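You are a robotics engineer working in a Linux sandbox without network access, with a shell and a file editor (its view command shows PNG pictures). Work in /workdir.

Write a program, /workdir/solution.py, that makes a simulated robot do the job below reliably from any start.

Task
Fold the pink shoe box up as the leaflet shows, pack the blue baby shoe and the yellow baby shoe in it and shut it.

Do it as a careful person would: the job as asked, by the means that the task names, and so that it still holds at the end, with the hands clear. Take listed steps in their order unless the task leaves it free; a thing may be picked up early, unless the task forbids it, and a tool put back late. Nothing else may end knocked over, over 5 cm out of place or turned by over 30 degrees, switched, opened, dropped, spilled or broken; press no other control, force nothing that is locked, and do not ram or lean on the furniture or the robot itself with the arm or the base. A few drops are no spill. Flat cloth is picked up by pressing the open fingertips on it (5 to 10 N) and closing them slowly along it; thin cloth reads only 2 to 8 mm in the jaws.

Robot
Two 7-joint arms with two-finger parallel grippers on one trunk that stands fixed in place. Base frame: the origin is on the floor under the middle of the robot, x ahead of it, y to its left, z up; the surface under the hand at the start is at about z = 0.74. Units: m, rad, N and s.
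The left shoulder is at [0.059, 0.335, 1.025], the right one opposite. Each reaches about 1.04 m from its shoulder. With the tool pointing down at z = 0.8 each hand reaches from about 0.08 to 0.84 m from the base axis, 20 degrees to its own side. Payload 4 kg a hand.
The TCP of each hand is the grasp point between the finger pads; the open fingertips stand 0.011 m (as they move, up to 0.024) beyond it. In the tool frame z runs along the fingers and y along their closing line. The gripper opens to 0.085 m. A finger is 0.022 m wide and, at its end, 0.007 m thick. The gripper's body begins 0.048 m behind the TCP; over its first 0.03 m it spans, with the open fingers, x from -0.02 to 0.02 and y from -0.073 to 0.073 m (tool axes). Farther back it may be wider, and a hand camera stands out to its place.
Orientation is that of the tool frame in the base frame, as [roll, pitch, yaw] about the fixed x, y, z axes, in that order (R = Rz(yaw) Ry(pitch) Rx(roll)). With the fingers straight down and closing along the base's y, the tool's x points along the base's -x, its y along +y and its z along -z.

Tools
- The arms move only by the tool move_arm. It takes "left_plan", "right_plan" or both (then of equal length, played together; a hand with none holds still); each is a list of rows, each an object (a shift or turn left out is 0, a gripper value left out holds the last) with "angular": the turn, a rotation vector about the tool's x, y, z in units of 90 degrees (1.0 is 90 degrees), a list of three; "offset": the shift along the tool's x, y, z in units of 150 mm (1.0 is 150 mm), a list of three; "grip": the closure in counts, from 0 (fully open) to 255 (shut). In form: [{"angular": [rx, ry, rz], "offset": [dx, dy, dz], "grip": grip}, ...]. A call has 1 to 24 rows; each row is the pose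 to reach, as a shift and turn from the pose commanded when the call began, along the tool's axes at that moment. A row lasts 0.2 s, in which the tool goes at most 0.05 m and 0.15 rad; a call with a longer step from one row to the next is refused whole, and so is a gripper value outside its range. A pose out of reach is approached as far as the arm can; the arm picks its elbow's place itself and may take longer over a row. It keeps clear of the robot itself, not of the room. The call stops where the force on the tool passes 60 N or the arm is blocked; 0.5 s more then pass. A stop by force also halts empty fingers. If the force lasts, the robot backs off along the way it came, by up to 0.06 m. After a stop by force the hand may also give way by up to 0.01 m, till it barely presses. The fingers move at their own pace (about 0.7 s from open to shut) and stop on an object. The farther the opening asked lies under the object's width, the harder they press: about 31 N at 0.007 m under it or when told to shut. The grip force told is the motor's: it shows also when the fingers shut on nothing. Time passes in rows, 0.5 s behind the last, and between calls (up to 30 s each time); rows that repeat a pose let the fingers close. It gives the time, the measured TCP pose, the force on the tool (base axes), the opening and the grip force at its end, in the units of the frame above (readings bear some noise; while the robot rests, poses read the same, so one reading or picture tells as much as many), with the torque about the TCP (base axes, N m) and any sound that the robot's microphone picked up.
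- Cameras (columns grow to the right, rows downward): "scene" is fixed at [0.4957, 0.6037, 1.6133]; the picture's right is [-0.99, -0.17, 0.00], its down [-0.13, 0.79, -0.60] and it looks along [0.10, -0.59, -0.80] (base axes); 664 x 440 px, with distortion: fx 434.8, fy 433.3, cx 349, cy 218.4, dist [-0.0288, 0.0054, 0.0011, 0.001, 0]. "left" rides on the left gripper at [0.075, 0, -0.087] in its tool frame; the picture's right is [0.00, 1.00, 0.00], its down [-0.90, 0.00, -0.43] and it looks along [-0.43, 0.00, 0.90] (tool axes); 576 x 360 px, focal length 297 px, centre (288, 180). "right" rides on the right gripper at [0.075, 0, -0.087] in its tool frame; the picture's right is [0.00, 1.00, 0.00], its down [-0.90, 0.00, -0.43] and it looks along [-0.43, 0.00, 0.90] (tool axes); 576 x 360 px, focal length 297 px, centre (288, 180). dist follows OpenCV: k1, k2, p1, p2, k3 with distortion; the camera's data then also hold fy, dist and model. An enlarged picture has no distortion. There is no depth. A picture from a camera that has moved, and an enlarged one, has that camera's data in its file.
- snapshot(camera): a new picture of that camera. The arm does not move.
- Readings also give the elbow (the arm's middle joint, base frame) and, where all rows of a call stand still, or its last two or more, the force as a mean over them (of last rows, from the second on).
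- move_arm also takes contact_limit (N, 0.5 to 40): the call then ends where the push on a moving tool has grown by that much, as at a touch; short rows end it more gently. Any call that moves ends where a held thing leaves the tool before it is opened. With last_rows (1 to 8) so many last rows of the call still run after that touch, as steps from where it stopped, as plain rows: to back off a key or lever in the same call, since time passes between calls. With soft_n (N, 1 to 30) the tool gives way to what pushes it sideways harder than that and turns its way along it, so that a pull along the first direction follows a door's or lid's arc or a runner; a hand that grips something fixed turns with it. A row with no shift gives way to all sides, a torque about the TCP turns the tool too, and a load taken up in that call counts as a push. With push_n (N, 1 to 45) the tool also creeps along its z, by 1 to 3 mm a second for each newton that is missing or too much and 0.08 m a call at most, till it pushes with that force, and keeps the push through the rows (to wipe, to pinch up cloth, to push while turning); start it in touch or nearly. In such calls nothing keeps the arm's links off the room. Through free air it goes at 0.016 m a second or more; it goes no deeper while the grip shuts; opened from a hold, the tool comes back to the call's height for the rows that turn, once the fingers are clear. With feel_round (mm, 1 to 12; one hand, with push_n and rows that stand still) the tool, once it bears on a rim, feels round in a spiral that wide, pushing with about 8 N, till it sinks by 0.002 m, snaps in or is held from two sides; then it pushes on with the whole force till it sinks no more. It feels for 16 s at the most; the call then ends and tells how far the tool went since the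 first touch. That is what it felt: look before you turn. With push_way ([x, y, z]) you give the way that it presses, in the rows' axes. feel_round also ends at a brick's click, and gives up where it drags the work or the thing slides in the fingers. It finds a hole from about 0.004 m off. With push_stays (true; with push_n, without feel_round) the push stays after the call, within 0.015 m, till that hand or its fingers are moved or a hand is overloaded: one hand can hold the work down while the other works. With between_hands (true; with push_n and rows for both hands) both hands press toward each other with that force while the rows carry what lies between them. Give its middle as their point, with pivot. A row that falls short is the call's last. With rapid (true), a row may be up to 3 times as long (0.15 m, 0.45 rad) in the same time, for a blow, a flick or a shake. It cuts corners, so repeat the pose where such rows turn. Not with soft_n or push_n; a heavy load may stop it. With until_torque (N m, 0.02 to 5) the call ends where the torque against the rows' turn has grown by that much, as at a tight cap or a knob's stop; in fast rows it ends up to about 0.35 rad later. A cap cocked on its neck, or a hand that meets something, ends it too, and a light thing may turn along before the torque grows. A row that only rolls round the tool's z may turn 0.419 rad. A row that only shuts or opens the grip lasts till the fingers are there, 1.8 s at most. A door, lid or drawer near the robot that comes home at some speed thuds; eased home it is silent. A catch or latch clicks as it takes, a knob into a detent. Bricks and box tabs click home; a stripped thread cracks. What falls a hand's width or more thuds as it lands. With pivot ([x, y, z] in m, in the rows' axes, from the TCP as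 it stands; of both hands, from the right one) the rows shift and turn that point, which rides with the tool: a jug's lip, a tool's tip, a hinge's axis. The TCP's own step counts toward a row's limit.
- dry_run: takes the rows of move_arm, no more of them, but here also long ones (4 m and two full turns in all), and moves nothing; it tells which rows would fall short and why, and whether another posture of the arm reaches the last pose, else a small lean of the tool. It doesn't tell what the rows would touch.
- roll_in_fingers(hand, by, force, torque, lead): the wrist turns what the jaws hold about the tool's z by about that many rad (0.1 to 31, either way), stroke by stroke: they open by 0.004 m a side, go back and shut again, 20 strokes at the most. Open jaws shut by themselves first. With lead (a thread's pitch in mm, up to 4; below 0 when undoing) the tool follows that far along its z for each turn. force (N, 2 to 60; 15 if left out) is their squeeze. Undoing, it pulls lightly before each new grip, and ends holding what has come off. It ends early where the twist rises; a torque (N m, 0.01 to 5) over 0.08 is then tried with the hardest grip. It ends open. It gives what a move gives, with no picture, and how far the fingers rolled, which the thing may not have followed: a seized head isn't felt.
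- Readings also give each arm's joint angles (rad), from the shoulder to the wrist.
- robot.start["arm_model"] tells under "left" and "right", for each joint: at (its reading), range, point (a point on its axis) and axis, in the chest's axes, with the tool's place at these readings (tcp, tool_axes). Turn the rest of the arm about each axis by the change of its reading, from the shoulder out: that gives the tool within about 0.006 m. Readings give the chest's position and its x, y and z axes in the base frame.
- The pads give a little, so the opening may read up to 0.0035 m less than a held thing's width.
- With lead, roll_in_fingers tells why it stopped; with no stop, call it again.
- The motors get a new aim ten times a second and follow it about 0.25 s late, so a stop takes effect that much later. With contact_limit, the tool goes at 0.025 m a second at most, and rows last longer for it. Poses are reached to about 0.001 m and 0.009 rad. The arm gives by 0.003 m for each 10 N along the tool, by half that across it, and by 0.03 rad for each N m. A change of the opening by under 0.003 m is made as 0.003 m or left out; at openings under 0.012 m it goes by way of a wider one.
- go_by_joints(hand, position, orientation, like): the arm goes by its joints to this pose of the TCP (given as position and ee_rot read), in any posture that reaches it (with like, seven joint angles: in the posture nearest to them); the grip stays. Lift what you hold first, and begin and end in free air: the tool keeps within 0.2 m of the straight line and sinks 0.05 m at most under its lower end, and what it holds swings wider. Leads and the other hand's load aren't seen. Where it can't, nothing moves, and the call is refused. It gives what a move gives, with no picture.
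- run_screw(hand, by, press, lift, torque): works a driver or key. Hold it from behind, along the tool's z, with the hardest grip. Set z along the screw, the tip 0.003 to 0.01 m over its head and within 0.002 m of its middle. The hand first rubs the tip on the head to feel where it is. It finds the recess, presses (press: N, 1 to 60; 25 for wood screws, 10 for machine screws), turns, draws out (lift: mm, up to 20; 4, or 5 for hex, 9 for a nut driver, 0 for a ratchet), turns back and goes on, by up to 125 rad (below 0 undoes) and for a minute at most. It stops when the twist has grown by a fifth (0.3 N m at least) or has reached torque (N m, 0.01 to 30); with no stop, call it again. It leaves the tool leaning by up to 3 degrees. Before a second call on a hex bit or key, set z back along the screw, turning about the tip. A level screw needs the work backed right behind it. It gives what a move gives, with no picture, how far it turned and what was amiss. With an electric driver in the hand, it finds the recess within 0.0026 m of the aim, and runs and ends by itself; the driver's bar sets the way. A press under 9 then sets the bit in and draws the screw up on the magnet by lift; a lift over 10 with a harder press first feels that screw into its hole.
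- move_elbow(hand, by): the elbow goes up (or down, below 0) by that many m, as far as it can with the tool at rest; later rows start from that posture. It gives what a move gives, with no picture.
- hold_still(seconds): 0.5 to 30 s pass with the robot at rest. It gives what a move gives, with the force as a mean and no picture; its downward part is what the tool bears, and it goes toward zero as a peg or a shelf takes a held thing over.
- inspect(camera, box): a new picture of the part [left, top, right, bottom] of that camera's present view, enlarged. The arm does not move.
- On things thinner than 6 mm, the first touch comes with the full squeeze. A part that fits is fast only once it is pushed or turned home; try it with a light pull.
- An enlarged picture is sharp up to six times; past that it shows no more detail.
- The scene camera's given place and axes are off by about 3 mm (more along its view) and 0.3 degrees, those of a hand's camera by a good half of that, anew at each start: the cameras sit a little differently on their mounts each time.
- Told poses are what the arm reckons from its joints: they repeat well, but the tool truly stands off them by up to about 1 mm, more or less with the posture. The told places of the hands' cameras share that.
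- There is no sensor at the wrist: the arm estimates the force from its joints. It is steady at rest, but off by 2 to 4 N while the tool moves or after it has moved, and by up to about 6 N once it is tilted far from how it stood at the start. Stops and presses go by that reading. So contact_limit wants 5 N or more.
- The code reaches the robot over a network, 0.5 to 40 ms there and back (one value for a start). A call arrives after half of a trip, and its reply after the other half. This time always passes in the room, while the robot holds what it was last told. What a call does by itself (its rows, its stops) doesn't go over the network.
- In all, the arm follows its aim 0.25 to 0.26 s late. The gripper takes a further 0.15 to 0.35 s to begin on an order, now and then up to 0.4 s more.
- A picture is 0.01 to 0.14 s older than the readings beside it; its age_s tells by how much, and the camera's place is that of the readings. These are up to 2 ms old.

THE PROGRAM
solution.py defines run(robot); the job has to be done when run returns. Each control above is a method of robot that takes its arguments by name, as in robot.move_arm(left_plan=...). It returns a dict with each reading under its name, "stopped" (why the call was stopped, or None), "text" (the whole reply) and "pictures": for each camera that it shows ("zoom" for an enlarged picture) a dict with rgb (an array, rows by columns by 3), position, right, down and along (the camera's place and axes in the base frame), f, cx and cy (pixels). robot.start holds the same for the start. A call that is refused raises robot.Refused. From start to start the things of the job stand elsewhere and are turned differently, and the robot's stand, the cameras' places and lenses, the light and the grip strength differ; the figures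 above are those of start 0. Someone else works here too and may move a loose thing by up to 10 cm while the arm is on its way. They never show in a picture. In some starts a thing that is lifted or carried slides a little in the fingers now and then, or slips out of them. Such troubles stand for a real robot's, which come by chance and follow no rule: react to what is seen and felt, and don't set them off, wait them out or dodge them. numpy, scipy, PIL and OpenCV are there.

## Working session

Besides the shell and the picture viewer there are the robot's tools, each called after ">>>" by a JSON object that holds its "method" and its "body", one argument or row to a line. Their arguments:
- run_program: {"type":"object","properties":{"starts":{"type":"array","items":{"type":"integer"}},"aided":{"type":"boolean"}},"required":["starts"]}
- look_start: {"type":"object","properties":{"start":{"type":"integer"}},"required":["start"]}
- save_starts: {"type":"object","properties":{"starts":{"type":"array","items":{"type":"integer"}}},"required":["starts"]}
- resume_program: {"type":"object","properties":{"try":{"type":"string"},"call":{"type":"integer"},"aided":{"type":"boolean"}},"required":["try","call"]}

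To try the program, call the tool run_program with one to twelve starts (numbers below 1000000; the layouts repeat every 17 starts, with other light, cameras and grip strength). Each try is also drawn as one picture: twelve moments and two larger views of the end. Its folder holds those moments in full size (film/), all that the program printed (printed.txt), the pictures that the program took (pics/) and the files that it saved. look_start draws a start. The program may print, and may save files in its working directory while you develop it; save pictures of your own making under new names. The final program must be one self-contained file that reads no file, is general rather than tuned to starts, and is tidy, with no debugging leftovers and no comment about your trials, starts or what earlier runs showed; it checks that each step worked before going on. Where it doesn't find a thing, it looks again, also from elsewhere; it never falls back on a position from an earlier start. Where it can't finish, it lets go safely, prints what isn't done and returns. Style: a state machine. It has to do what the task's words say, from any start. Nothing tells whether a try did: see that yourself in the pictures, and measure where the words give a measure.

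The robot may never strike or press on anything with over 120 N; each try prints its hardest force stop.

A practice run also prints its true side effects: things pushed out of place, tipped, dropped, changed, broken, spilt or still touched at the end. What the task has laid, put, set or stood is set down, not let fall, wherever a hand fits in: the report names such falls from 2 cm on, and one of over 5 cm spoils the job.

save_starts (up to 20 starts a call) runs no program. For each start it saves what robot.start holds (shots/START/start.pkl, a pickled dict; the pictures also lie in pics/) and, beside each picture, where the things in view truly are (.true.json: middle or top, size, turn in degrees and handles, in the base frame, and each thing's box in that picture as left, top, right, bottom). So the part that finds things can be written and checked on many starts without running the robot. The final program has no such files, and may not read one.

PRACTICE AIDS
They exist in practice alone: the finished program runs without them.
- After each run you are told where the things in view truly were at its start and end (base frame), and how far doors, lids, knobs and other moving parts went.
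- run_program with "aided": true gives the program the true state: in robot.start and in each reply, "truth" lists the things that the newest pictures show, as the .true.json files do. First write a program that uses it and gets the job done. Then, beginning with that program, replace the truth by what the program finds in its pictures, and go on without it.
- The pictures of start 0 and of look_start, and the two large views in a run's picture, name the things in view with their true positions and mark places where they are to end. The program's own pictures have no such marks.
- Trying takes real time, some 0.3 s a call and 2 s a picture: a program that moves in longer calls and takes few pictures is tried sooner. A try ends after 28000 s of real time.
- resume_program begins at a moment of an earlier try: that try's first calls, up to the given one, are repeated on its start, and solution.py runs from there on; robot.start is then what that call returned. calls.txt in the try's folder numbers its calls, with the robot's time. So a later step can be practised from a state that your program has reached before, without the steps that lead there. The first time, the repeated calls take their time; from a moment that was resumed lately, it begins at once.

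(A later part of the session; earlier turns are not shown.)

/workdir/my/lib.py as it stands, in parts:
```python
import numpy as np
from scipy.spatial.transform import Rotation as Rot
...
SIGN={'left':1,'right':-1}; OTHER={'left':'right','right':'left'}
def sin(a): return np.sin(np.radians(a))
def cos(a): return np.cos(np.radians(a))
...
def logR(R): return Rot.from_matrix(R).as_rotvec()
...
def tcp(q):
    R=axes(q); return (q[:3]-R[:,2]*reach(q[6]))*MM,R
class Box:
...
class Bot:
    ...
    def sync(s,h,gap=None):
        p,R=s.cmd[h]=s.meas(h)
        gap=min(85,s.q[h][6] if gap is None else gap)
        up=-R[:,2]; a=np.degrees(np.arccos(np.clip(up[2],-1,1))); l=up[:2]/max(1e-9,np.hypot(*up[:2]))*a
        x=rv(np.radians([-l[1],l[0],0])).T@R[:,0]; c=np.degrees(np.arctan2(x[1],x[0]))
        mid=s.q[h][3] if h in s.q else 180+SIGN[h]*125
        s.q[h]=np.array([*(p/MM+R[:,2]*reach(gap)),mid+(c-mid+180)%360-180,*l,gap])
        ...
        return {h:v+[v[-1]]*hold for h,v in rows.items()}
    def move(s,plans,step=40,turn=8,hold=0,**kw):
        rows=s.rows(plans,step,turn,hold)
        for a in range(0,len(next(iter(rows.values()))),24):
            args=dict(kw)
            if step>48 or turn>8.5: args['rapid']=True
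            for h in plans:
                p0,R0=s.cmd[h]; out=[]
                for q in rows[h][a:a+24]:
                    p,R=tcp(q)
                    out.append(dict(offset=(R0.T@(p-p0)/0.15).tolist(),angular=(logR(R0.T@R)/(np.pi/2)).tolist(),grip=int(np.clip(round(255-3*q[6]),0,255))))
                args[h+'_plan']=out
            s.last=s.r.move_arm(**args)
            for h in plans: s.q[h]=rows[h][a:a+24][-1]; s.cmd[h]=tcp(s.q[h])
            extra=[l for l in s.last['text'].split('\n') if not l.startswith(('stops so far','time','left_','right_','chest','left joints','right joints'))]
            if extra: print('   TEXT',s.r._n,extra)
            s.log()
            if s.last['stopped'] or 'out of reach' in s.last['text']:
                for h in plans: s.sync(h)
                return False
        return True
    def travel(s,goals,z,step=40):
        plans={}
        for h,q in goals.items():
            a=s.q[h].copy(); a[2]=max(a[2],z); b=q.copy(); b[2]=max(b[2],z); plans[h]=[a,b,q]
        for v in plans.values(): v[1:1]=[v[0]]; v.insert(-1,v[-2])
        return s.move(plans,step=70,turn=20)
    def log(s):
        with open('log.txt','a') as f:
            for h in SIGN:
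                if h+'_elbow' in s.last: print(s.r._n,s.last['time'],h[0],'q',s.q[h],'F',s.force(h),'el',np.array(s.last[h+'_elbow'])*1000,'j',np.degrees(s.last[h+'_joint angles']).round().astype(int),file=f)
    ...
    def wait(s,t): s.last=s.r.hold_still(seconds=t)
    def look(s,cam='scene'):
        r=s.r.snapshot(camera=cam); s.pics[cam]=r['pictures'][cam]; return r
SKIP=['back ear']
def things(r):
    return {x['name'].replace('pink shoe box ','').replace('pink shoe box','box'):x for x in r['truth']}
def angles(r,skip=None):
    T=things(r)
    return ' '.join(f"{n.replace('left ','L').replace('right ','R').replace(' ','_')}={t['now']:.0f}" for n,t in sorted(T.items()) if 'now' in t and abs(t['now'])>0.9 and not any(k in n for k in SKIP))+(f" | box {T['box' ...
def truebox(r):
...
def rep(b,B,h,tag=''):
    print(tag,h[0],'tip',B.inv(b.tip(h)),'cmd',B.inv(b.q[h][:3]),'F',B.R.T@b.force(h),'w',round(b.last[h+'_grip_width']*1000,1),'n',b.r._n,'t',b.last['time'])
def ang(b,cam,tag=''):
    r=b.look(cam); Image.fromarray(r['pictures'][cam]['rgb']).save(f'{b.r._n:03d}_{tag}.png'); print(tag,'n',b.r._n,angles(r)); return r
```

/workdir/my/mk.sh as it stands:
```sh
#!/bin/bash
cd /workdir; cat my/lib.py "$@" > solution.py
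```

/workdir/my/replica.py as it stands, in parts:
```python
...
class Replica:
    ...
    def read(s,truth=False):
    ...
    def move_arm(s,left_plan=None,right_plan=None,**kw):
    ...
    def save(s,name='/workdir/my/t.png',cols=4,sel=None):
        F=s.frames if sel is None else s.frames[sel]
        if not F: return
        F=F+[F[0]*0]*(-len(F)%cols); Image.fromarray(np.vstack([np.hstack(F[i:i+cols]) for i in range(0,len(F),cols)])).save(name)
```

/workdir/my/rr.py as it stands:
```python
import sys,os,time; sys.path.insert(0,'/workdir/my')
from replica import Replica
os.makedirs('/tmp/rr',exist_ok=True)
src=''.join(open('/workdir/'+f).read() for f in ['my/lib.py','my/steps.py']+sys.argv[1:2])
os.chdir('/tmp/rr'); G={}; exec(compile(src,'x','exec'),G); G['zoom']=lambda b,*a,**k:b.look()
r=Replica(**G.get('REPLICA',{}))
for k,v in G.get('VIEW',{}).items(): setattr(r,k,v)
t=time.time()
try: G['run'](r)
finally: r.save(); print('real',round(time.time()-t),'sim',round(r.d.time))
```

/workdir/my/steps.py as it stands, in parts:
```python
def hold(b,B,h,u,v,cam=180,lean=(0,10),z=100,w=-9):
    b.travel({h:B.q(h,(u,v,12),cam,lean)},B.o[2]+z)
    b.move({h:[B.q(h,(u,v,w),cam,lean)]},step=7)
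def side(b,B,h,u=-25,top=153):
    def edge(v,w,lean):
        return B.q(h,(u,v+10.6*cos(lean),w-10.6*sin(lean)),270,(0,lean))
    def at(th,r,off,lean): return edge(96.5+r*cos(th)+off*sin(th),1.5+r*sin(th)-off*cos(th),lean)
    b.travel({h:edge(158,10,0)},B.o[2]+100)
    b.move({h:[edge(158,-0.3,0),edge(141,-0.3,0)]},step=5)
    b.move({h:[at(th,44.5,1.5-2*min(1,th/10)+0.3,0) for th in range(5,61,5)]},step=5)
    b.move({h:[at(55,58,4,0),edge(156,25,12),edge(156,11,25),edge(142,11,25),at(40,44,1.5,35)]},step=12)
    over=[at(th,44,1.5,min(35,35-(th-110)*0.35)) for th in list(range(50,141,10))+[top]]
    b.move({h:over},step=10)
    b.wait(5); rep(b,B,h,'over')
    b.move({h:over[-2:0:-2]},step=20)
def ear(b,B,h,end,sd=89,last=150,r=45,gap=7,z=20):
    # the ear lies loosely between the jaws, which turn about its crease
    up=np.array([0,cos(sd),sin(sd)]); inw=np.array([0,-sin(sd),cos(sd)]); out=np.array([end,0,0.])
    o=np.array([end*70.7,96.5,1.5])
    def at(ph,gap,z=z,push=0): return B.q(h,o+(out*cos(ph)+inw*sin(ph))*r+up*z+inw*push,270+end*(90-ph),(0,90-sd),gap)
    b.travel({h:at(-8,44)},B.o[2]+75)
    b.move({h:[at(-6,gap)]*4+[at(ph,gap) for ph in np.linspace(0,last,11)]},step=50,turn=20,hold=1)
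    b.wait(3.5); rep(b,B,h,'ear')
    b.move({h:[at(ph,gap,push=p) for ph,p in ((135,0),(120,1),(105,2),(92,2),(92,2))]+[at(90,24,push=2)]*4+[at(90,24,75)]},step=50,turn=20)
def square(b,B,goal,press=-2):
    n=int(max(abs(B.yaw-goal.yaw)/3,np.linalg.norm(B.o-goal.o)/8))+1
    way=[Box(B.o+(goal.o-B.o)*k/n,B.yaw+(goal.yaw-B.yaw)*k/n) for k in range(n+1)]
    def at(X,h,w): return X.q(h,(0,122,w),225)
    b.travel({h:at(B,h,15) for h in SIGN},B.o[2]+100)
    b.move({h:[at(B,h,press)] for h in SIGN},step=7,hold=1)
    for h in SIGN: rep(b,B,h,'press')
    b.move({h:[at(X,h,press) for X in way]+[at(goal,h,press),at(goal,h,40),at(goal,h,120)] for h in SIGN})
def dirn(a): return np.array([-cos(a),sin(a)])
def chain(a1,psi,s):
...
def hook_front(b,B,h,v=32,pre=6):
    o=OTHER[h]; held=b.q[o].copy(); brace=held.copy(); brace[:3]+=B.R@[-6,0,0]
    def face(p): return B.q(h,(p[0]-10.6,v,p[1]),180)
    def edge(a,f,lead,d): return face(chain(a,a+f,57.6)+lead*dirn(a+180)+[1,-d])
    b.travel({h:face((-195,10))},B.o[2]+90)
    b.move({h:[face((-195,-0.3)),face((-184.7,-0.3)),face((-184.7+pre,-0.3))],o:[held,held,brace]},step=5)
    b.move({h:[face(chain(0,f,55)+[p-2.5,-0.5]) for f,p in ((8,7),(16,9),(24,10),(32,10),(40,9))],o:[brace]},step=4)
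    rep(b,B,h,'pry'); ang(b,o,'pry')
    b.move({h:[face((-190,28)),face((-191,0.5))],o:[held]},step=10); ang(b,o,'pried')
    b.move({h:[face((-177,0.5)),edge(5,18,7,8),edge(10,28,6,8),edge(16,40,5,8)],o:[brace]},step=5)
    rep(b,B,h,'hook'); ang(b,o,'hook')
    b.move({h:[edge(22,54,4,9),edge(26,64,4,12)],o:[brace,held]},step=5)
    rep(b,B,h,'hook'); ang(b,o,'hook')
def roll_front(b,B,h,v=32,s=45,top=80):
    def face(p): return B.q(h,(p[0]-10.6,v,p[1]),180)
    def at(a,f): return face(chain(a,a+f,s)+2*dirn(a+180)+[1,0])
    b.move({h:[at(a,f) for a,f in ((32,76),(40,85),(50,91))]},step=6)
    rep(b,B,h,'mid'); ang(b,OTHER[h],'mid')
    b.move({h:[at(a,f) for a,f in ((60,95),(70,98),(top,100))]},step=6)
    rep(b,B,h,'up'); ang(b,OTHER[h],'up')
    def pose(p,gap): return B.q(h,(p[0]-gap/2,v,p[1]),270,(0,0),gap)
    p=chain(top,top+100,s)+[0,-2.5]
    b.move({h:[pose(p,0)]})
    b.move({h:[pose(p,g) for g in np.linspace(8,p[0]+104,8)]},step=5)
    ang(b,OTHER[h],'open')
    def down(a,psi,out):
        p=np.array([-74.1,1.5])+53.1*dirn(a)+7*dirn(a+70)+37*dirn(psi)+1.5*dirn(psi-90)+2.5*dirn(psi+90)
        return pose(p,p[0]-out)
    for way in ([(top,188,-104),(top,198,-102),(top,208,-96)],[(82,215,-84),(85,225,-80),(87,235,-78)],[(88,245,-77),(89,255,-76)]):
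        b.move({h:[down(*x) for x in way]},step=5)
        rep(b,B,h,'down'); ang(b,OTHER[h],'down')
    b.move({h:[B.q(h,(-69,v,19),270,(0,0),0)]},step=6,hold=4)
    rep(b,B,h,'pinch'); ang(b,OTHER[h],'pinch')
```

```bash
cd /workdir
cat my/rect.py; python3 - <<'E'
import pickle,numpy as np,cv2,json,glob
from PIL import Image
def proj(pic,P):
    d=P-np.array(pic['position']); z=d@pic['along']; x=d@pic['right']/z; y=d@pic['down']/z
    if 'dist' in pic and pic['dist'] is not None:
        k1,k2,p1,p2,k3=pic['dist']; r=x*x+y*y; s=1+k1*r+k2*r*r+k3*r**3
        x,y=x*s+2*p1*x*y+p2*(r+2*x*x),y*s+p1*(r+2*y*y)+2*p2*x*y
    return pic['cx']+pic['f']*x,pic['cy']+pic.get('fy',pic['f'])*y
ims=[]
for n in range(17):
    s=pickle.load(open(f'shots/{n}/start.pkl','rb')); pic=s['pictures']['scene']
    X,Y=np.meshgrid(np.arange(1.1,0.0,-0.003),np.arange(0.6,-0.6,-0.003),indexing='ij')
    x,y=proj(pic,np.dstack([X,Y,0*X+0.74]))
    im=cv2.remap(pic['rgb'],x.astype('f4'),y.astype('f4'),1)
    for k in (0.2,0.3,0.4):
        r=int((1.1-k)/0.003); im[r,::4]=(255,255,0)
    cv2.putText(im,str(n),(5,20),0,0.7,(255,255,0),2); ims.append(im)
ims+=[ims[0]*0]*3
Image.fromarray(np.vstack([np.hstack(ims[i:i+5]) for i in range(0,20,5)])).save('my/t.png')
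E
```

```text
import pickle,numpy as np,cv2
from PIL import Image
o=pickle.load(open('runs/011_start15/out.pkl','rb'))
def proj(pic,P):
    d=P-pic['position']; z=d@pic['along']
    return pic['cx']+pic['f']*(d@pic['right'])/z, pic['cy']+pic['f']*(d@pic['down'])/z
def rect(pic,O,A,Bv,a,b,s):
    aa,bb=np.meshgrid(np.arange(a[0],a[1],1/s),np.arange(b[1],b[0],-1/s))
    P=O+aa[...,None]*A*1e-3+bb[...,None]*Bv*1e-3
    x,y=proj(pic,P)
    return cv2.remap(pic['rgb'],(x-0.5).astype('f4'),(y-0.5).astype('f4'),cv2.INTER_LINEAR)
def grid(im,a,b,s,st=10):
    ov=im.copy()
    for x in range(int(np.ceil(a[0]/st))*st,a[1],st):
        c=int((x-a[0])*s); cv2.line(ov,(c,0),(c,im.shape[0]),(255,255,0) if x%50==0 else (0,255,255),1)
    for y in range(int(np.ceil(b[0]/st))*st,b[1],st):
        c=int((b[1]-y)*s); cv2.line(ov,(0,c),(im.shape[1],c),(255,255,0) if y%50==0 else (0,255,255),1)
    im=cv2.addWeighted(im,0.8,ov,0.2,0)
    for x in range(int(np.ceil(a[0]/50))*50,a[1],50): cv2.putText(im,str(x),(int((x-a[0])*s),12),0,0.45,(255,255,0),1)
    for y in range(int(np.ceil(b[0]/50))*50,b[1],50): cv2.putText(im,str(y),(0,int((b[1]-y)*s)),0,0.45,(255,255,0),1)
    return im
if __name__=='__main__':
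    O,R=o['B']; O=O+[0,0,0.003]; s=3.6;a=(-200,320);b=(-160,160)
    im=None
    for n in ['f','b','f0','f1','b0','b1']:
        r=rect(o[n][0],O,R[:,0],R[:,1],a,b,s)
        if im is None: im=r
        else:
            m=cv2.erode((r.sum(2)>0).astype('u1'),np.ones((9,9)))>0
            if n=='b': m[:,:int(270*s)]=False
            im[m]=r[m]
    Image.fromarray(grid(im,a,b,s)).save('my/blank.png')
    ims=[]
    for n,ax in (('hx',0),('hy',1),('ho',1)):
        p,Rr=o[n][2]; a=(-110,110); b=(-40,220); s=3
        r=rect(o[n][0],p,Rr[:,ax],-Rr[:,2],a,b,s); z=rect(o[n+'0'][0],p,Rr[:,ax],-Rr[:,2],a,b,s)
        m=cv2.erode((z.sum(2)>0).astype('u1'),np.ones((5,5)))>0; r[m]=z[m]
        r=(255*(r/255)**0.6).astype('u1')
        ims.append(grid(r,a,b,s)); print(n,Rr.T@(o[n][0]['position']-p))
    Image.fromarray(np.hstack(ims)).save('my/hand.png')
```

View /workdir/my/t.png

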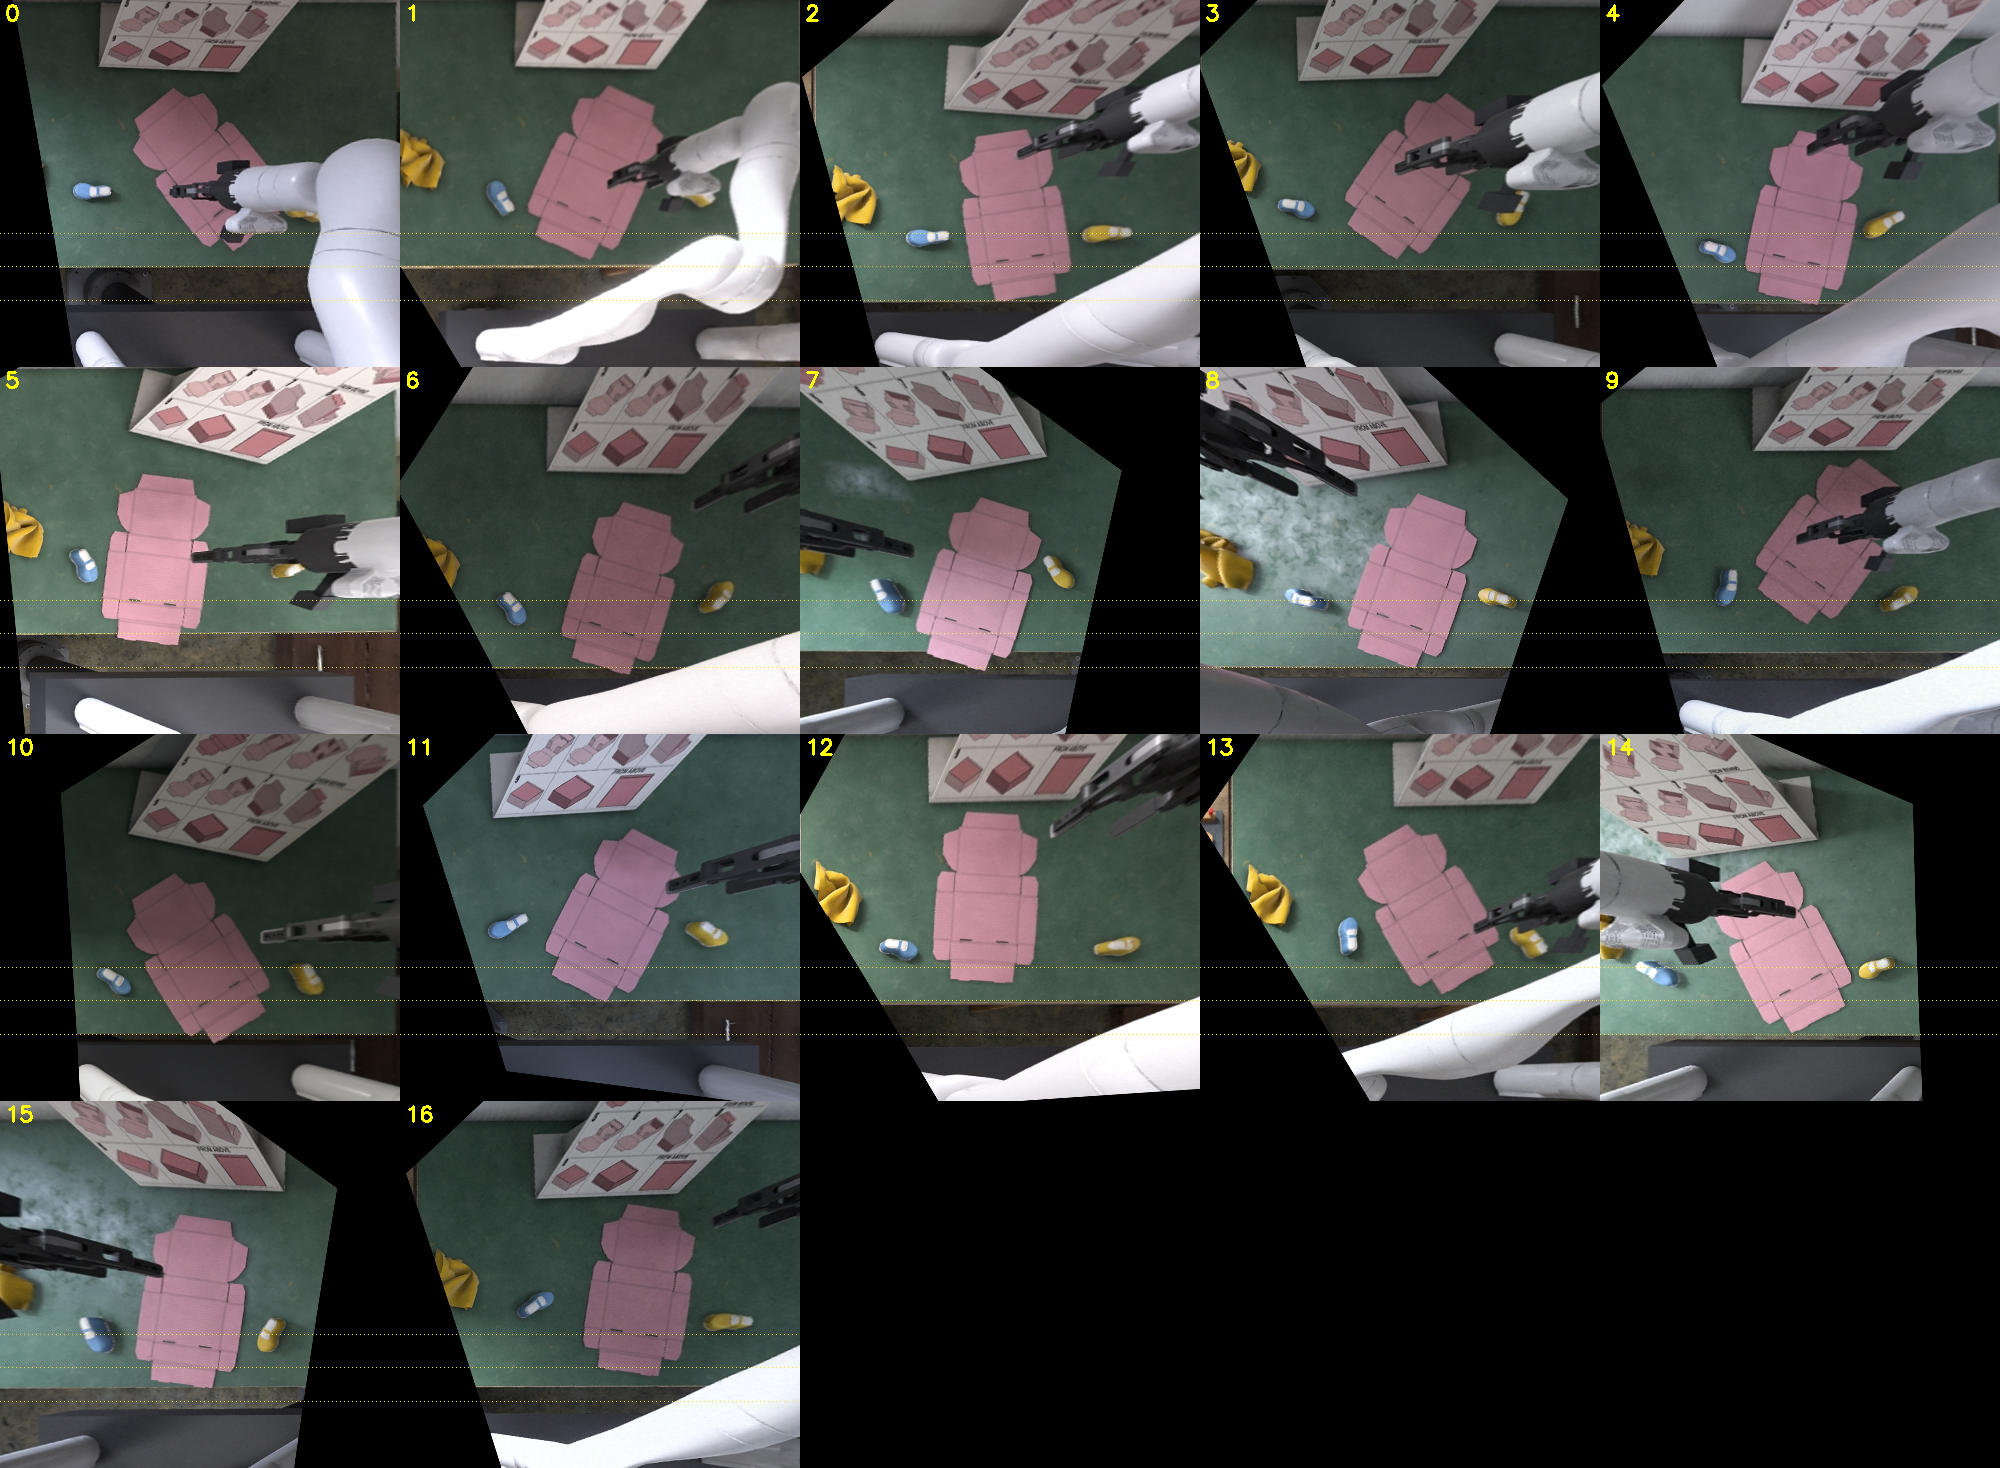

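```bash
cd /workdir
python3 - <<'E'
s=open('my/lib.py').read()
a=s.index("    def move(s,plans"); b=s.index("    def travel(")
s=s[:a]+'''    def move(s,plans,step=40,turn=8,hold=0,**kw):
        rows=s.rows(plans,step,turn,hold)
        while len(next(iter(rows.values()))):
            args=dict(kw)
            if step>48 or turn>8.5: args['rapid']=True
            for h in rows:
                p0,R0=s.cmd[h]; out=[]
                for q in rows[h][:24]:
                    p,R=tcp(q)
                    out.append(dict(offset=(R0.T@(p-p0)/0.15).tolist(),angular=(logR(R0.T@R)/(np.pi/2)).tolist(),grip=int(np.clip(round(255-3*q[6]),0,255))))
                args[h+'_plan']=out
            s.last=s.r.move_arm(**args)
            for h in rows: s.q[h]=rows[h][:24][-1]; s.cmd[h]=tcp(s.q[h])
            extra=[l for l in s.last['text'].split('\\n') if not l.startswith(('stops so far','time','left_','right_','chest','left joints','right joints'))]
            if extra: print('   TEXT',s.r._n,extra)
            s.log()
            if s.last['stopped']:
                wanted=dict(s.q)
                for h in SIGN: s.sync(h)
                if 'left the tool' not in s.last['stopped']: return False
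                k=int(re.search(r'stopped in row (\\d+)',s.last['text']).group(1))-1
                rows=s.rows({h:rows[h][k:] if h in rows else [wanted[h]] for h in SIGN},max(step,20),turn,0)
            elif 'out of reach' in s.last['text']:
                for h in rows: s.sync(h)
                return False
            else: rows={h:v[24:] for h,v in rows.items()}
        return True
'''+s[b:]
s=s.replace("import numpy as np","import re\nimport numpy as np",1)
s+='''def locate(b):
    for cam in ('left','right','scene'):
        r=b.look(cam); T=things(r)
        if sum(n in T for n in ('box','back wall','front wall','left side','right side'))>=3: break
    B=truebox(r); print('locate',cam,B.o[:2],round(B.yaw,1),angles(r),'n',b.r._n); return B
'''
open('my/lib.py','w').write(s)
s=open('my/steps.py').read()
a=s.index("def side("); b=s.index("def ear(")
s=s[:a]+'''def fold_over(b,B,h,u,hinge,width,top,dwell=5):
    def edge(v,w,lean): return B.q(h,(u,hinge+v+10.6*cos(lean),w-10.6*sin(lean)),270,(0,lean))
    def at(th,r,off,lean): return edge(r*cos(th)+off*sin(th),1.5+r*sin(th)-off*cos(th),lean)
    r=width-9
    b.travel({h:edge(width+8,10,0)},B.o[2]+100)
    b.move({h:[edge(width+8,-0.5,0),edge(r,-0.5,0)]+[at(th,r,1.5-2*min(1,th/10)+0.3,0) for th in range(5,61,5)]},step=6)
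    b.move({h:[at(55,width+4.5,4,0),edge(width+6,25,12),edge(width+6,10.5,25),edge(width-8,10.5,25),at(40,r,1.5,35)]},step=12)
    over=[at(th,r,1.5,min(35,35-(th-110)*0.35)) for th in list(range(50,top-5,12))+[top]]
    b.move({h:over},step=12)
    b.wait(dwell); rep(b,B,h,'over')
    b.move({h:over[-2:3:-2]+[at(75,r,6,35)]},step=25)
def side(b,B,h): fold_over(b,B,h,-25,96.5,53.5,153)
def wing(b,B,h): fold_over(b,B,h,218,91.8,45.2,165)
'''+s[b:]
a=s.index("def square("); b=s.index("def dirn(")
s=s[:a]+'''def square(b,B,goal):
    n=int(max(abs(B.yaw-goal.yaw)/3,np.linalg.norm(B.o-goal.o)/15))+1
    way=[Box(B.o+(goal.o-B.o)*k/n,B.yaw+(goal.yaw-B.yaw)*k/n) for k in range(n+1)]
    def at(X,h,out,w=-0.3): return X.q(h,(0,160.6+out,w),270,(0,0),70)
    b.travel({h:at(B,h,9,15) for h in SIGN},B.o[2]+100)
    b.move({h:[at(B,h,9),at(B,h,-4)] for h in SIGN},step=6,hold=1)
    for h in SIGN: rep(b,B,h,'squeeze')
    b.move({h:[at(X,h,-4) for X in way]+[at(goal,h,-4),at(goal,h,-1),at(goal,h,5),at(goal,h,5,20),at(goal,h,5,120)] for h in SIGN})
def seat(b,B,h,v=32):
    o=OTHER[h]
    def pinch(gap,w=21): return B.q(h,(-70,v+3,w),270,(0,20),gap)
    b.move({o:[B.q(o,(35,27,30),360,(28,0)),B.q(o,(60,40,90),360,(28,0))],h:[B.q(h,(-69.5,v,21),270,(0,0),12)]},hold=1)
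    b.move({o:[B.q(o,(20,110,100),450,(10,28)),B.q(o,(-69,110,100),450,(0,28)),B.q(o,(-69,62,72),450,(0,28))],h:[pinch(12)]},step=60,turn=18)
    for w in (52,44):
        b.move({o:[B.q(o,(-69,62,w),450,(0,28))]},step=5,hold=1); rep(b,B,o,'press'); ang(b,h,'press')
    b.move({h:[pinch(0)]},hold=3); rep(b,B,h,'pinch'); ang(b,h,'pinch')
    b.move({o:[B.q(o,(-69,66,70),450,(0,28)),B.q(o,(-69,110,120),450,(0,28))],h:[pinch(30)]*2+[B.q(h,(-70,v+20,100),270,(0,20),30)]},step=20)
'''+s[b:]
s=s.replace("    rep(b,B,h,'pry'); ang(b,o,'pry')\n","").replace("; ang(b,o,'pried')","").replace("""    rep(b,B,h,'hook'); ang(b,o,'hook')
    b.move({h:[edge(22""","    b.move({h:[edge(22").replace("    rep(b,B,h,'mid'); ang(b,OTHER[h],'mid')\n","").replace("    ang(b,OTHER[h],'open')\n","")
s=s.replace("        rep(b,B,h,'down'); ang(b,OTHER[h],'down')\n","        rep(b,B,h,'down')\n")
open('my/steps.py','w').write(s)
E
cat > my/e6.py <<'E'
REPLICA=dict(o=(545,-54),yaw=39)
VIEW=dict(views=[(200,35)],centre=(-50,130,50),scale=0.9)
def run(robot):
    b=Bot(robot); B=truebox(robot.start); print(B.o,B.yaw); SKIP.clear()
    G=Box([min(385,B.o[0]-15),np.clip(B.o[1],-20,20),740],0); square(b,B,G)
    B=locate(b); print('goal',G.o)
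    for h in ('left','right'):
        o=OTHER[h]
        b.travel({h:B.q(h,(-25,170,100),270),o:B.q(o,(30,35,100),180,(0,10))},840)
        hold(b,B,o,30,35)
        side(b,B,h)
    for h in ('right','left'):
        o=OTHER[h]
        b.travel({k:B.q(k,(-20,160,110),250,(0,3),44*(k==h)) for k in SIGN},830); B=locate(b)
        b.travel({h:B.q(h,(-110,110,90),180,(0,3),44),o:B.q(o,(205,60,90),360,(8,10))},830)
        hold(b,B,o,205,60,360,(8,10),z=0,w=-5)
        for end in (-1,1): ear(b,B,h,end)
    SKIP.append('back ear')
    h='left';o='right'
    b.travel({h:B.q(h,(-195,90,120),180),o:B.q(o,(25,90,120),360,(28,0))},860); B=locate(b); SKIP.extend(['ear','side'])
    hold(b,B,o,26,27,360,(28,0),z=60,w=-11)
    hook_front(b,B,h); roll_front(b,B,h); seat(b,B,h)
    for h in ('left','right'):
        o=OTHER[h]
        b.travel({k:B.q(k,(100,160,130),250) for k in SIGN},860); B=locate(b)
        b.travel({h:B.q(h,(218,160,100),270),o:B.q(o,(158,40,100),180,(0,10))},840)
        hold(b,B,o,158,40)
        wing(b,B,h)
    b.travel({k:B.q(k,(100,160,150),250) for k in SIGN},860); B=locate(b)
E
python3 my/rr.py my/e6.py 2>&1 | grep -v ' tip ' | cut -c1-200 ; my/mk.sh my/steps.py my/e6.py
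```

```text
[545. -54. 740.] 38.99999999999999
locate left [385.2 -20.1] -0.0  | box [0.385, -0.02, 0.741] -90.0 tilt 0 n 4
goal [385. -20. 740.]
locate left [384.8 -18.1] -0.6 Lback_ear=-5 Lfront_ear=-4 Lside=82 Rback_ear=-8 Rfront_ear=-7 Rside=83 | box [0.385, -0.018, 0.741] -90.6 tilt 0 n 24
locate left [384.8 -18.3] -0.6 Lback_ear=-5 Lfront_ear=-4 Lside=82 Rback_ear=85 Rfront_ear=85 Rside=83 | box [0.385, -0.018, 0.741] -90.6 tilt 0 n 37
locate left [385.  -17.9] -0.7 Lfront_ear=84 Lside=82 Rfront_ear=85 Rside=83 | box [0.385, -0.018, 0.741] -90.7 tilt 0 n 50
hook n 59 front_wall=29 inner_wall=7 wall_top=51 | box [0.387, -0.018, 0.741] -91.5 tilt 0
up n 62 front_wall=72 inner_wall=8 wall_top=96 | box [0.388, -0.017, 0.741] -92.2 tilt 0
     . 63 NEAR left outerm/right pod:11
     . 64 NEAR left outerm/right pod:25
     . 66 NEAR left outerm/right pod:29
   [click]
     . 68 Lpadp>front wall:36
pinch n 69 front_wall=90 inner_wall=90 wall_top=90 | box [0.385, -0.017, 0.741] -91.7 tilt 0
press n 73 front_wall=90 inner_wall=90 wall_top=90 | box [0.386, -0.016, 0.741] -90.9 tilt 0
press n 75 front_wall=90 inner_wall=90 wall_top=91 | box [0.386, -0.016, 0.741] -90.9 tilt 0
     . 76 Lpadp>front wall:36
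pinch n 77 front_wall=90 inner_wall=90 wall_top=91 | box [0.386, -0.016, 0.741] -90.8 tilt 0
locate left [385.9 -16.2] -0.8 front_wall=90 inner_wall=90 wall_top=90 | box [0.386, -0.016, 0.741] -90.8 tilt 0 n 80
locate left [386.3 -16.6] -1.5 front_wall=90 inner_wall=90 Llid_wing=95 wall_top=90 | box [0.386, -0.017, 0.741] -91.5 tilt 0 n 91
locate left [386.8 -16.3] -0.7 front_wall=90 inner_wall=90 Llid_wing=95 Rlid_wing=95 wall_top=90 | box [0.387, -0.016, 0.741] -90.7 tilt 0 n 102
real 40 sim 219
```

>>> {"method": "run_program", "body": {
  "starts": [0,15],
  "aided": true
}}

```text
start 0: the program ran to its end; ended at 236 s after 103 calls; force stops 0; side effects: none; picture: runs/026_start0/film.png
truly, at the start (base frame, m): pink shoe box middle [0.545, -0.054, 0.741], turned -51.0 degrees; blue baby shoe middle [0.525, 0.328, 0.755], turned 90.0 degrees; pink shoe box inside top [0.546, -0.053, 0.743], turned -51.0 degrees; yellow baby shoe middle [0.461, -0.306, 0.755], turned 69.0 degrees; pink shoe box left back ear middle [0.546, 0.105, 0.741], turned to 0.0 degrees (shut 90.0, open 0.0); pink shoe box left lid wing middle [0.631, 0.158, 0.741], turned to 0.0 degrees (shut 90.0, open 0.0); pink shoe box left side middle [0.468, 0.042, 0.741], turned to 0.0 degrees (shut 90.0, open 0.0); pink shoe box right front ear middle [0.544, -0.213, 0.741], turned to -0.0 degrees (shut 90.0, open 0.0); pink shoe box back wall middle [0.624, 0.009, 0.741], turned to -0.0 degrees (shut 90.0, open 0.0); pink shoe box lid middle [0.698, 0.069, 0.741], turned to 0.0 degrees (shut 90.0, open 0.0); pink shoe box inner wall middle [0.42, -0.154, 0.741], turned to 0.0 degrees (shut 90.0, open 0.0); pink shoe box wall top middle [0.443, -0.136, 0.741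], turned to -0.0 degrees (shut 90.0, open 0.0); pink shoe box front wall middle [0.466, -0.117, 0.741], turned to -0.0 degrees (shut 90.0, open 0.0); pink shoe box left front ear middle [0.39, -0.02, 0.741], turned to -0.0 degrees (shut 90.0, open 0.0); pink shoe box right side middle [0.622, -0.15, 0.741], turned to 0.0 degrees (shut 90.0, open 0.0); pink shoe box lid flap middle [0.77, 0.125, 0.741], turned to 0.0 degrees (shut 90.0, open 0.0)
truly, at the end (base frame, m): pink shoe box middle [0.391, -0.02, 0.742], turned -91.0 degrees; blue baby shoe middle [0.525, 0.328, 0.755], turned 90.0 degrees; pink shoe box inside top [0.393, -0.02, 0.743], turned -91.0 degrees; yellow baby shoe middle [0.461, -0.306, 0.755], turned 69.0 degrees; pink shoe box right back ear middle [0.464, -0.089, 0.768], turned to 83.8 degrees (shut 90.0, open 0.0); pink shoe box left back ear middle [0.466, 0.046, 0.768], turned to 83.0 degrees (shut 90.0, open 0.0); pink shoe box right side middle [0.389, -0.117, 0.768], turned to 89.7 degrees (shut 90.0, open 0.0); pink shoe box left side middle [0.392, 0.077, 0.768], turned to 89.7 degrees (shut 90.0, open 0.0); pink shoe box left lid wing middle [0.592, 0.067, 0.762], turned to 94.9 degrees (shut 90.0, open 0.0); pink shoe box right lid wing middle [0.589, -0.113, 0.762], turned to 95.8 degrees (shut 90.0, open 0.0); pink shoe box back wall middle [0.492, -0.022, 0.742], turned to -0.1 degrees (shut 90.0, open 0.0); pink shoe box lid middle [0.587, -0.023, 0.741], turned to 0.1 degrees (shut 90.0, open 0.0); pink shoe box wall top middle [0.32, -0.019, 0.794], turned to 94.5 degrees (shut 90.0, open 0.0); pink shoe box inner wall middle [0.324, -0.019, 0.768], turned to 84.7 degrees (shut 90.0, open 0.0); pink shoe box front wall middle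 [0.317, -0.019, 0.768], turned to 89.5 degrees (shut 90.0, open 0.0); pink shoe box lid flap middle [0.678, -0.024, 0.742], turned to 0.1 degrees (shut 90.0, open 0.0)
truly, parts that move: pink shoe box left back ear turns from 90 (shut) to 0 (open) degrees: 0 at the start, -27.9 to 145.4 on the way, 83 at the end; pink shoe box left lid wing turns from 90 (shut) to 0 (open) degrees: 0 at the start, 0 to 162.3 on the way, 94.9 at the end; pink shoe box left side turns from 90 (shut) to 0 (open) degrees: 0 at the start, 0 to 146.9 on the way, 89.7 at the end; pink shoe box right front ear turns from 90 (shut) to 0 (open) degrees: -0 at the start, -27.9 to 145.4 on the way, 89.7 at the end; pink shoe box back wall turns from 90 (shut) to 0 (open) degrees: -0 at the start, -0.1 to 0.2 on the way, -0.1 at the end; pink shoe box lid turns from 90 (shut) to 0 (open) degrees: 0 at the start, -0.2 to 0.1 on the way, 0.1 at the end; pink shoe box inner wall turns from 90 (shut) to 0 (open) degrees: 0 at the start, -0.3 to 109.6 on the way, 84.7 at the end; pink shoe box wall top turns from 90 (shut) to 0 (open) degrees: -0 at the start, -0.5 to 94.7 on the way, 94.5 at the end
ack_ear=-12 Lfront_ear=-12 Lside=85 Rback_ear=84 Rfront_ear=83 Rside=83 | box [0.39, -0.019, 0.742] -91.0 tilt 0 n 38
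ear l tip [-31.5  73.8  21.9] cmd [-31.7  74.4  21.9] F [-1.1 -1.1  0. ] w 7.6 n 44 t 110.9
ear l tip [32.6 73.7 22.3] cmd [31.7 74.4 21.9] F [ 0.7 -1.4 -1.7] w 7.6 n 48 t 124.3
locate left [391.  -19.2] -0.6 Lfront_ear=83 Lside=83 Rfront_ear=83 Rside=83 | box [0.391, -0.019, 0.742] -91.0 tilt 0 n 51
hook l tip [-132.2   31.1   68.8] cmd [-130.5   32.    68.5] F [-5.3 -0.6  0.3] w 0.0 n 59 t 147.4
hook n 60 front_wall=19 inner_wall=20 wall_top=54 | box [0.394, -0.017, 0.741] -92.0 tilt 0
up l tip [-46.   31.   58.4] cmd [-47.9  32.   55.5] F [-1.1 -0.3  5.9] w 0.0 n 62 t 152.2
up n 63 front_wall=74 inner_wall=19 wall_top=84 | box [0.394, -0.017, 0.741] -92.0 tilt 0
down l tip [-63.2  31.3  48.2] cmd [-70.5  32.   39. ] F [ 6.9  1.8 14.4] w 52.9 n 66 t 159.1
   TEXT 67 ['stopped in row 5 (left hand): the held thing left the tool; the commanded pose is now the measured one']
down l tip [-63.4  31.   26.5] cmd [-64.   32.   26.4] F [ 4.3 -2.8 -0.5] w 27.7 n 68 t 162.6
down l tip [-66.7  31.3  22. ] cmd [-67.9  32.   21.1] F [ 5.7 -2.9  1.9] w 16.0 n 69 t 163.5
pinch l tip [-68.7  31.6  21.7] cmd [-69.  32.  19.] F [ 3.6 -1.9  6.1] w 9.5 n 70 t 165.0
pinch n 71 front_wall=90 inner_wall=110 wall_top=70 | box [0.393, -0.017, 0.741] -91.0 tilt 0
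   TEXT 74 ['heard: click, click']
press r tip [-67.3 -62.   60.4] cmd [-69. -62.  52.] F [ 0.3 -2.2 28.5] w 0.0 n 74 t 171.7
press n 75 front_wall=90 inner_wall=89 wall_top=90 | box [0.391, -0.018, 0.741] -91.0 tilt 0
press r tip [-66.8 -61.8  59.2] cmd [-69. -62.  44.] F [ 1.1 -4.9 50.1] w 0.0 n 76 t 172.9
press n 77 front_wall=90 inner_wall=85 wall_top=94 | box [0.391, -0.018, 0.742] -91.0 tilt 0
pinch l tip [-70.5  35.4  21. ] cmd [-70.  35.  21.] F [ 1.8 -1.9  1.6] w 9.5 n 78 t 174.8
pinch n 79 front_wall=90 inner_wall=86 wall_top=95 | box [0.391, -0.017, 0.742] -91.0 tilt 0
locate left [389.  -20.2] -0.7 front_wall=90 inner_wall=85 | box [0.389, -0.02, 0.742] -91.0 tilt 0 n 82
over l tip [218.4  66.4  11. ] cmd [218.   67.4   9.4] F [0.8 0.4 1.5] w 0.0 n 90 t 204.1
locate left [390.  -18.8] -1.3 front_wall=90 inner_wall=85 Llid_wing=95 | box [0.39, -0.019, 0.742] -91.0 tilt 0 n 93
over r tip [219.  -65.9  10.2] cmd [218.  -67.4   9.4] F [2.  1.3 3.6] w 0.0 n 101 t 231.2
locate left [390.8 -20.2] -0.8 front_wall=90 inner_wall=85 Llid_wing=95 Rlid_wing=96 | box [0.391, -0.02, 0.742] -91.0 tilt 0 n 104

start 15: the program ran to its end; ended at 236 s after 103 calls; force stops 0; side effects: none; picture: runs/026_start15/film.png
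truly, at the start (base frame, m): pink shoe box middle [0.441, 0.015, 0.741], turned -98.0 degrees; blue baby shoe middle [0.403, 0.27, 0.755], turned -162.0 degrees; pink shoe box inside top [0.442, 0.015, 0.743], turned -98.0 degrees; yellow baby shoe middle [0.401, -0.229, 0.755], turned 150.0 degrees; pink shoe box left back ear middle [0.557, 0.123, 0.741], turned to 0.0 degrees (shut 90.0, open 0.0); pink shoe box left side middle [0.458, 0.137, 0.741], turned to 0.0 degrees (shut 90.0, open 0.0); pink shoe box right back ear middle [0.522, -0.121, 0.741], turned to 0.0 degrees (shut 90.0, open 0.0); pink shoe box right side middle [0.423, -0.107, 0.741], turned to 0.0 degrees (shut 90.0, open 0.0); pink shoe box left lid wing middle [0.654, 0.098, 0.741], turned to 0.0 degrees (shut 90.0, open 0.0); pink shoe box left front ear middle [0.359, 0.151, 0.741], turned to -0.0 degrees (shut 90.0, open 0.0); pink shoe box right lid wing middle [0.622, -0.124, 0.741], turned to 0.0 degrees (shut 90.0, open 0.0); duster middle [0.564, 0.555, 0.759], its own corners [[0.633, 0.6, 0.741], [0.612, 0.526, 0.758], [0.474, 0.504, 0.741], [0.477, 0.587, 0.751]], 24% lying open; pink shoe box right front ear middle [0.324, -0.092, 0.741], turned to -0.0 degrees (shut 90.0, open 0.0); pink shoe box back wall middle [0.54, 0.001, 0.741], turned to -0.0 degrees (shut 90.0, open 0.0); pink shoe box lid middle [0.635, -0.013, 0.741], turned to 0.0 degrees (shut 90.0, open 0.0); pink shoe box front wall middle [0.341, 0.03, 0.741], turned to -0.0 degrees (shut 90.0, open 0.0)
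truly, at the end (base frame, m): pink shoe box middle [0.39, 0.021, 0.742], turned -89.0 degrees; blue baby shoe middle [0.403, 0.27, 0.755], turned -162.0 degrees; pink shoe box inside top [0.392, 0.021, 0.743], turned -89.0 degrees; yellow baby shoe middle [0.401, -0.229, 0.755], turned 150.0 degrees; pink shoe box right back ear middle [0.465, -0.046, 0.769], turned to 83.7 degrees (shut 90.0, open 0.0); pink shoe box left back ear middle [0.463, 0.09, 0.769], turned to 83.6 degrees (shut 90.0, open 0.0); pink shoe box right side middle [0.392, -0.076, 0.768], turned to 88.5 degrees (shut 90.0, open 0.0); pink shoe box left side middle [0.389, 0.118, 0.768], turned to 88.5 degrees (shut 90.0, open 0.0); pink shoe box left lid wing middle [0.589, 0.114, 0.762], turned to 95.7 degrees (shut 90.0, open 0.0); pink shoe box right lid wing middle [0.591, -0.066, 0.761], turned to 95.8 degrees (shut 90.0, open 0.0); pink shoe box back wall middle [0.491, 0.022, 0.742], turned to -0.1 degrees (shut 90.0, open 0.0); pink shoe box lid middle [0.587, 0.024, 0.741], turned to 0.1 degrees (shut 90.0, open 0.0); pink shoe box wall top middle [0.319, 0.02, 0.795], turned to 74.4 degrees (shut 90.0, open 0.0); pink shoe box inner wall middle [0.323, 0.02, 0.77], turned to 104.6 degrees (shut 90.0, open 0.0); pink shoe box front wall middle [0.316, 0.02, 0.768], turned to 89.7 degrees (shut 90.0, open 0.0); pink shoe box lid flap middle [0.678, 0.025, 0.742], turned to 0.1 degrees (shut 90.0, open 0.0)
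truly, parts that move: pink shoe box left back ear turns from 90 (shut) to 0 (open) degrees: 0 at the start, -27.9 to 146.3 on the way, 83.6 at the end; pink shoe box left side turns from 90 (shut) to 0 (open) degrees: 0 at the start, 0 to 146.6 on the way, 88.5 at the end; pink shoe box right back ear turns from 90 (shut) to 0 (open) degrees: 0 at the start, -27.9 to 146.4 on the way, 83.7 at the end; pink shoe box right side turns from 90 (shut) to 0 (open) degrees: 0 at the start, 0 to 146.9 on the way, 88.5 at the end; pink shoe box left lid wing turns from 90 (shut) to 0 (open) degrees: 0 at the start, 0 to 163.6 on the way, 95.7 at the end; pink shoe box left front ear turns from 90 (shut) to 0 (open) degrees: -0 at the start, -27.9 to 145.1 on the way, 89.6 at the end; pink shoe box right lid wing turns from 90 (shut) to 0 (open) degrees: 0 at the start, 0 to 163.6 on the way, 95.8 at the end; pink shoe box right front ear turns from 90 (shut) to 0 (open) degrees: -0 at the start, -27.9 to 146.3 on the way, 89.6 at the end
35 t 87.3
locate left [388.4  15.6] -0.3 Lback_ear=-12 Lfront_ear=-12 Lside=85 Rback_ear=84 Rfront_ear=84 Rside=84 | box [0.388, 0.016, 0.742] -90.0 tilt 0 n 38
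ear l tip [-31.9  73.9  21.6] cmd [-31.7  74.4  21.9] F [-0.6 -0.9 -3.8] w 6.8 n 44 t 108.3
ear l tip [31.6 74.1 22.2] cmd [31.7 74.4 21.9] F [ 1.4 -0.1 -2.3] w 8.0 n 48 t 121.5
locate left [389.5  16.4] -0.4 Lfront_ear=83 Lside=84 Rfront_ear=84 Rside=84 | box [0.389, 0.016, 0.742] -90.0 tilt 0 n 51
hook l tip [-132.6   31.8   68.4] cmd [-130.5   32.    68.5] F [-3.9 -1.  -1.5] w 0.0 n 59 t 145.3
hook n 60 front_wall=19 inner_wall=27 wall_top=49 | box [0.392, 0.018, 0.741] -91.0 tilt 0
up l tip [-46.2  30.8  57.4] cmd [-47.9  32.   55.5] F [-2.2 -0.6  3.4] w 0.0 n 62 t 150.1
up n 63 front_wall=74 inner_wall=26 wall_top=79 | box [0.392, 0.018, 0.741] -91.0 tilt 0
down l tip [-64.3  31.2  47.7] cmd [-70.5  32.   39. ] F [ 8.4  2.3 13.1] w 52.4 n 66 t 157.1
   TEXT 67 ['stopped in row 5 (left hand): the held thing left the tool; the commanded pose is now the measured one']
down l tip [-63.8  31.2  26.3] cmd [-64.   32.   26.4] F [ 2.1 -1.9  0.2] w 26.4 n 68 t 160.5
down l tip [-67.7  31.5  21.4] cmd [-67.9  32.   21.1] F [ 3.2 -0.9 -0.3] w 16.4 n 69 t 161.9
pinch l tip [-69.8  31.6  20.2] cmd [-69.  32.  19.] F [1.6 0.8 1.6] w 9.2 n 70 t 163.5
pinch n 71 front_wall=90 inner_wall=111 wall_top=69 | box [0.39, 0.019, 0.741] -91.0 tilt 0
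press r tip [-67.9 -60.8  62. ] cmd [-69. -62.  52.] F [-2.  -5.1 29.1] w 0.0 n 74 t 170.6
press n 75 front_wall=90 inner_wall=108 wall_top=70 | box [0.389, 0.023, 0.741] -90.0 tilt 0
press r tip [-67.5 -60.6  61.7] cmd [-69. -62.  44.] F [-4.2 -7.7 46.3] w 0.0 n 76 t 171.9
press n 77 front_wall=90 inner_wall=109 wall_top=69 | box [0.389, 0.023, 0.741] -90.0 tilt 0
pinch l tip [-70.8  34.9  21. ] cmd [-70.  35.  21.] F [ 3.2 -0.6  1. ] w 10.4 n 78 t 173.8
pinch n 79 front_wall=90 inner_wall=109 wall_top=69 | box [0.389, 0.023, 0.741] -90.0 tilt 0
locate left [387.9  21.3] 0.7 inner_wall=104 wall_top=74 | box [0.388, 0.021, 0.742] -89.0 tilt 0 n 82
over l tip [217.4  66.8  10.1] cmd [218.   67.4   9.4] F [-0.3 -2.6  4.3] w 0.0 n 90 t 203.5
locate left [388.9  22.7] 0.1 inner_wall=104 Llid_wing=96 wall_top=74 | box [0.389, 0.023, 0.742] -90.0 tilt 0 n 93
over r tip [217.6 -66.9   9.9] cmd [218.  -67.4   9.4] F [ 1.8 -1.7  3.9] w 0.0 n 101 t 230.8
locate left [390.3  21.2] 0.8 inner_wall=105 Llid_wing=96 Rlid_wing=96 wall_top=74 | box [0.39, 0.021, 0.742] -89.0 tilt 0 n 104
```

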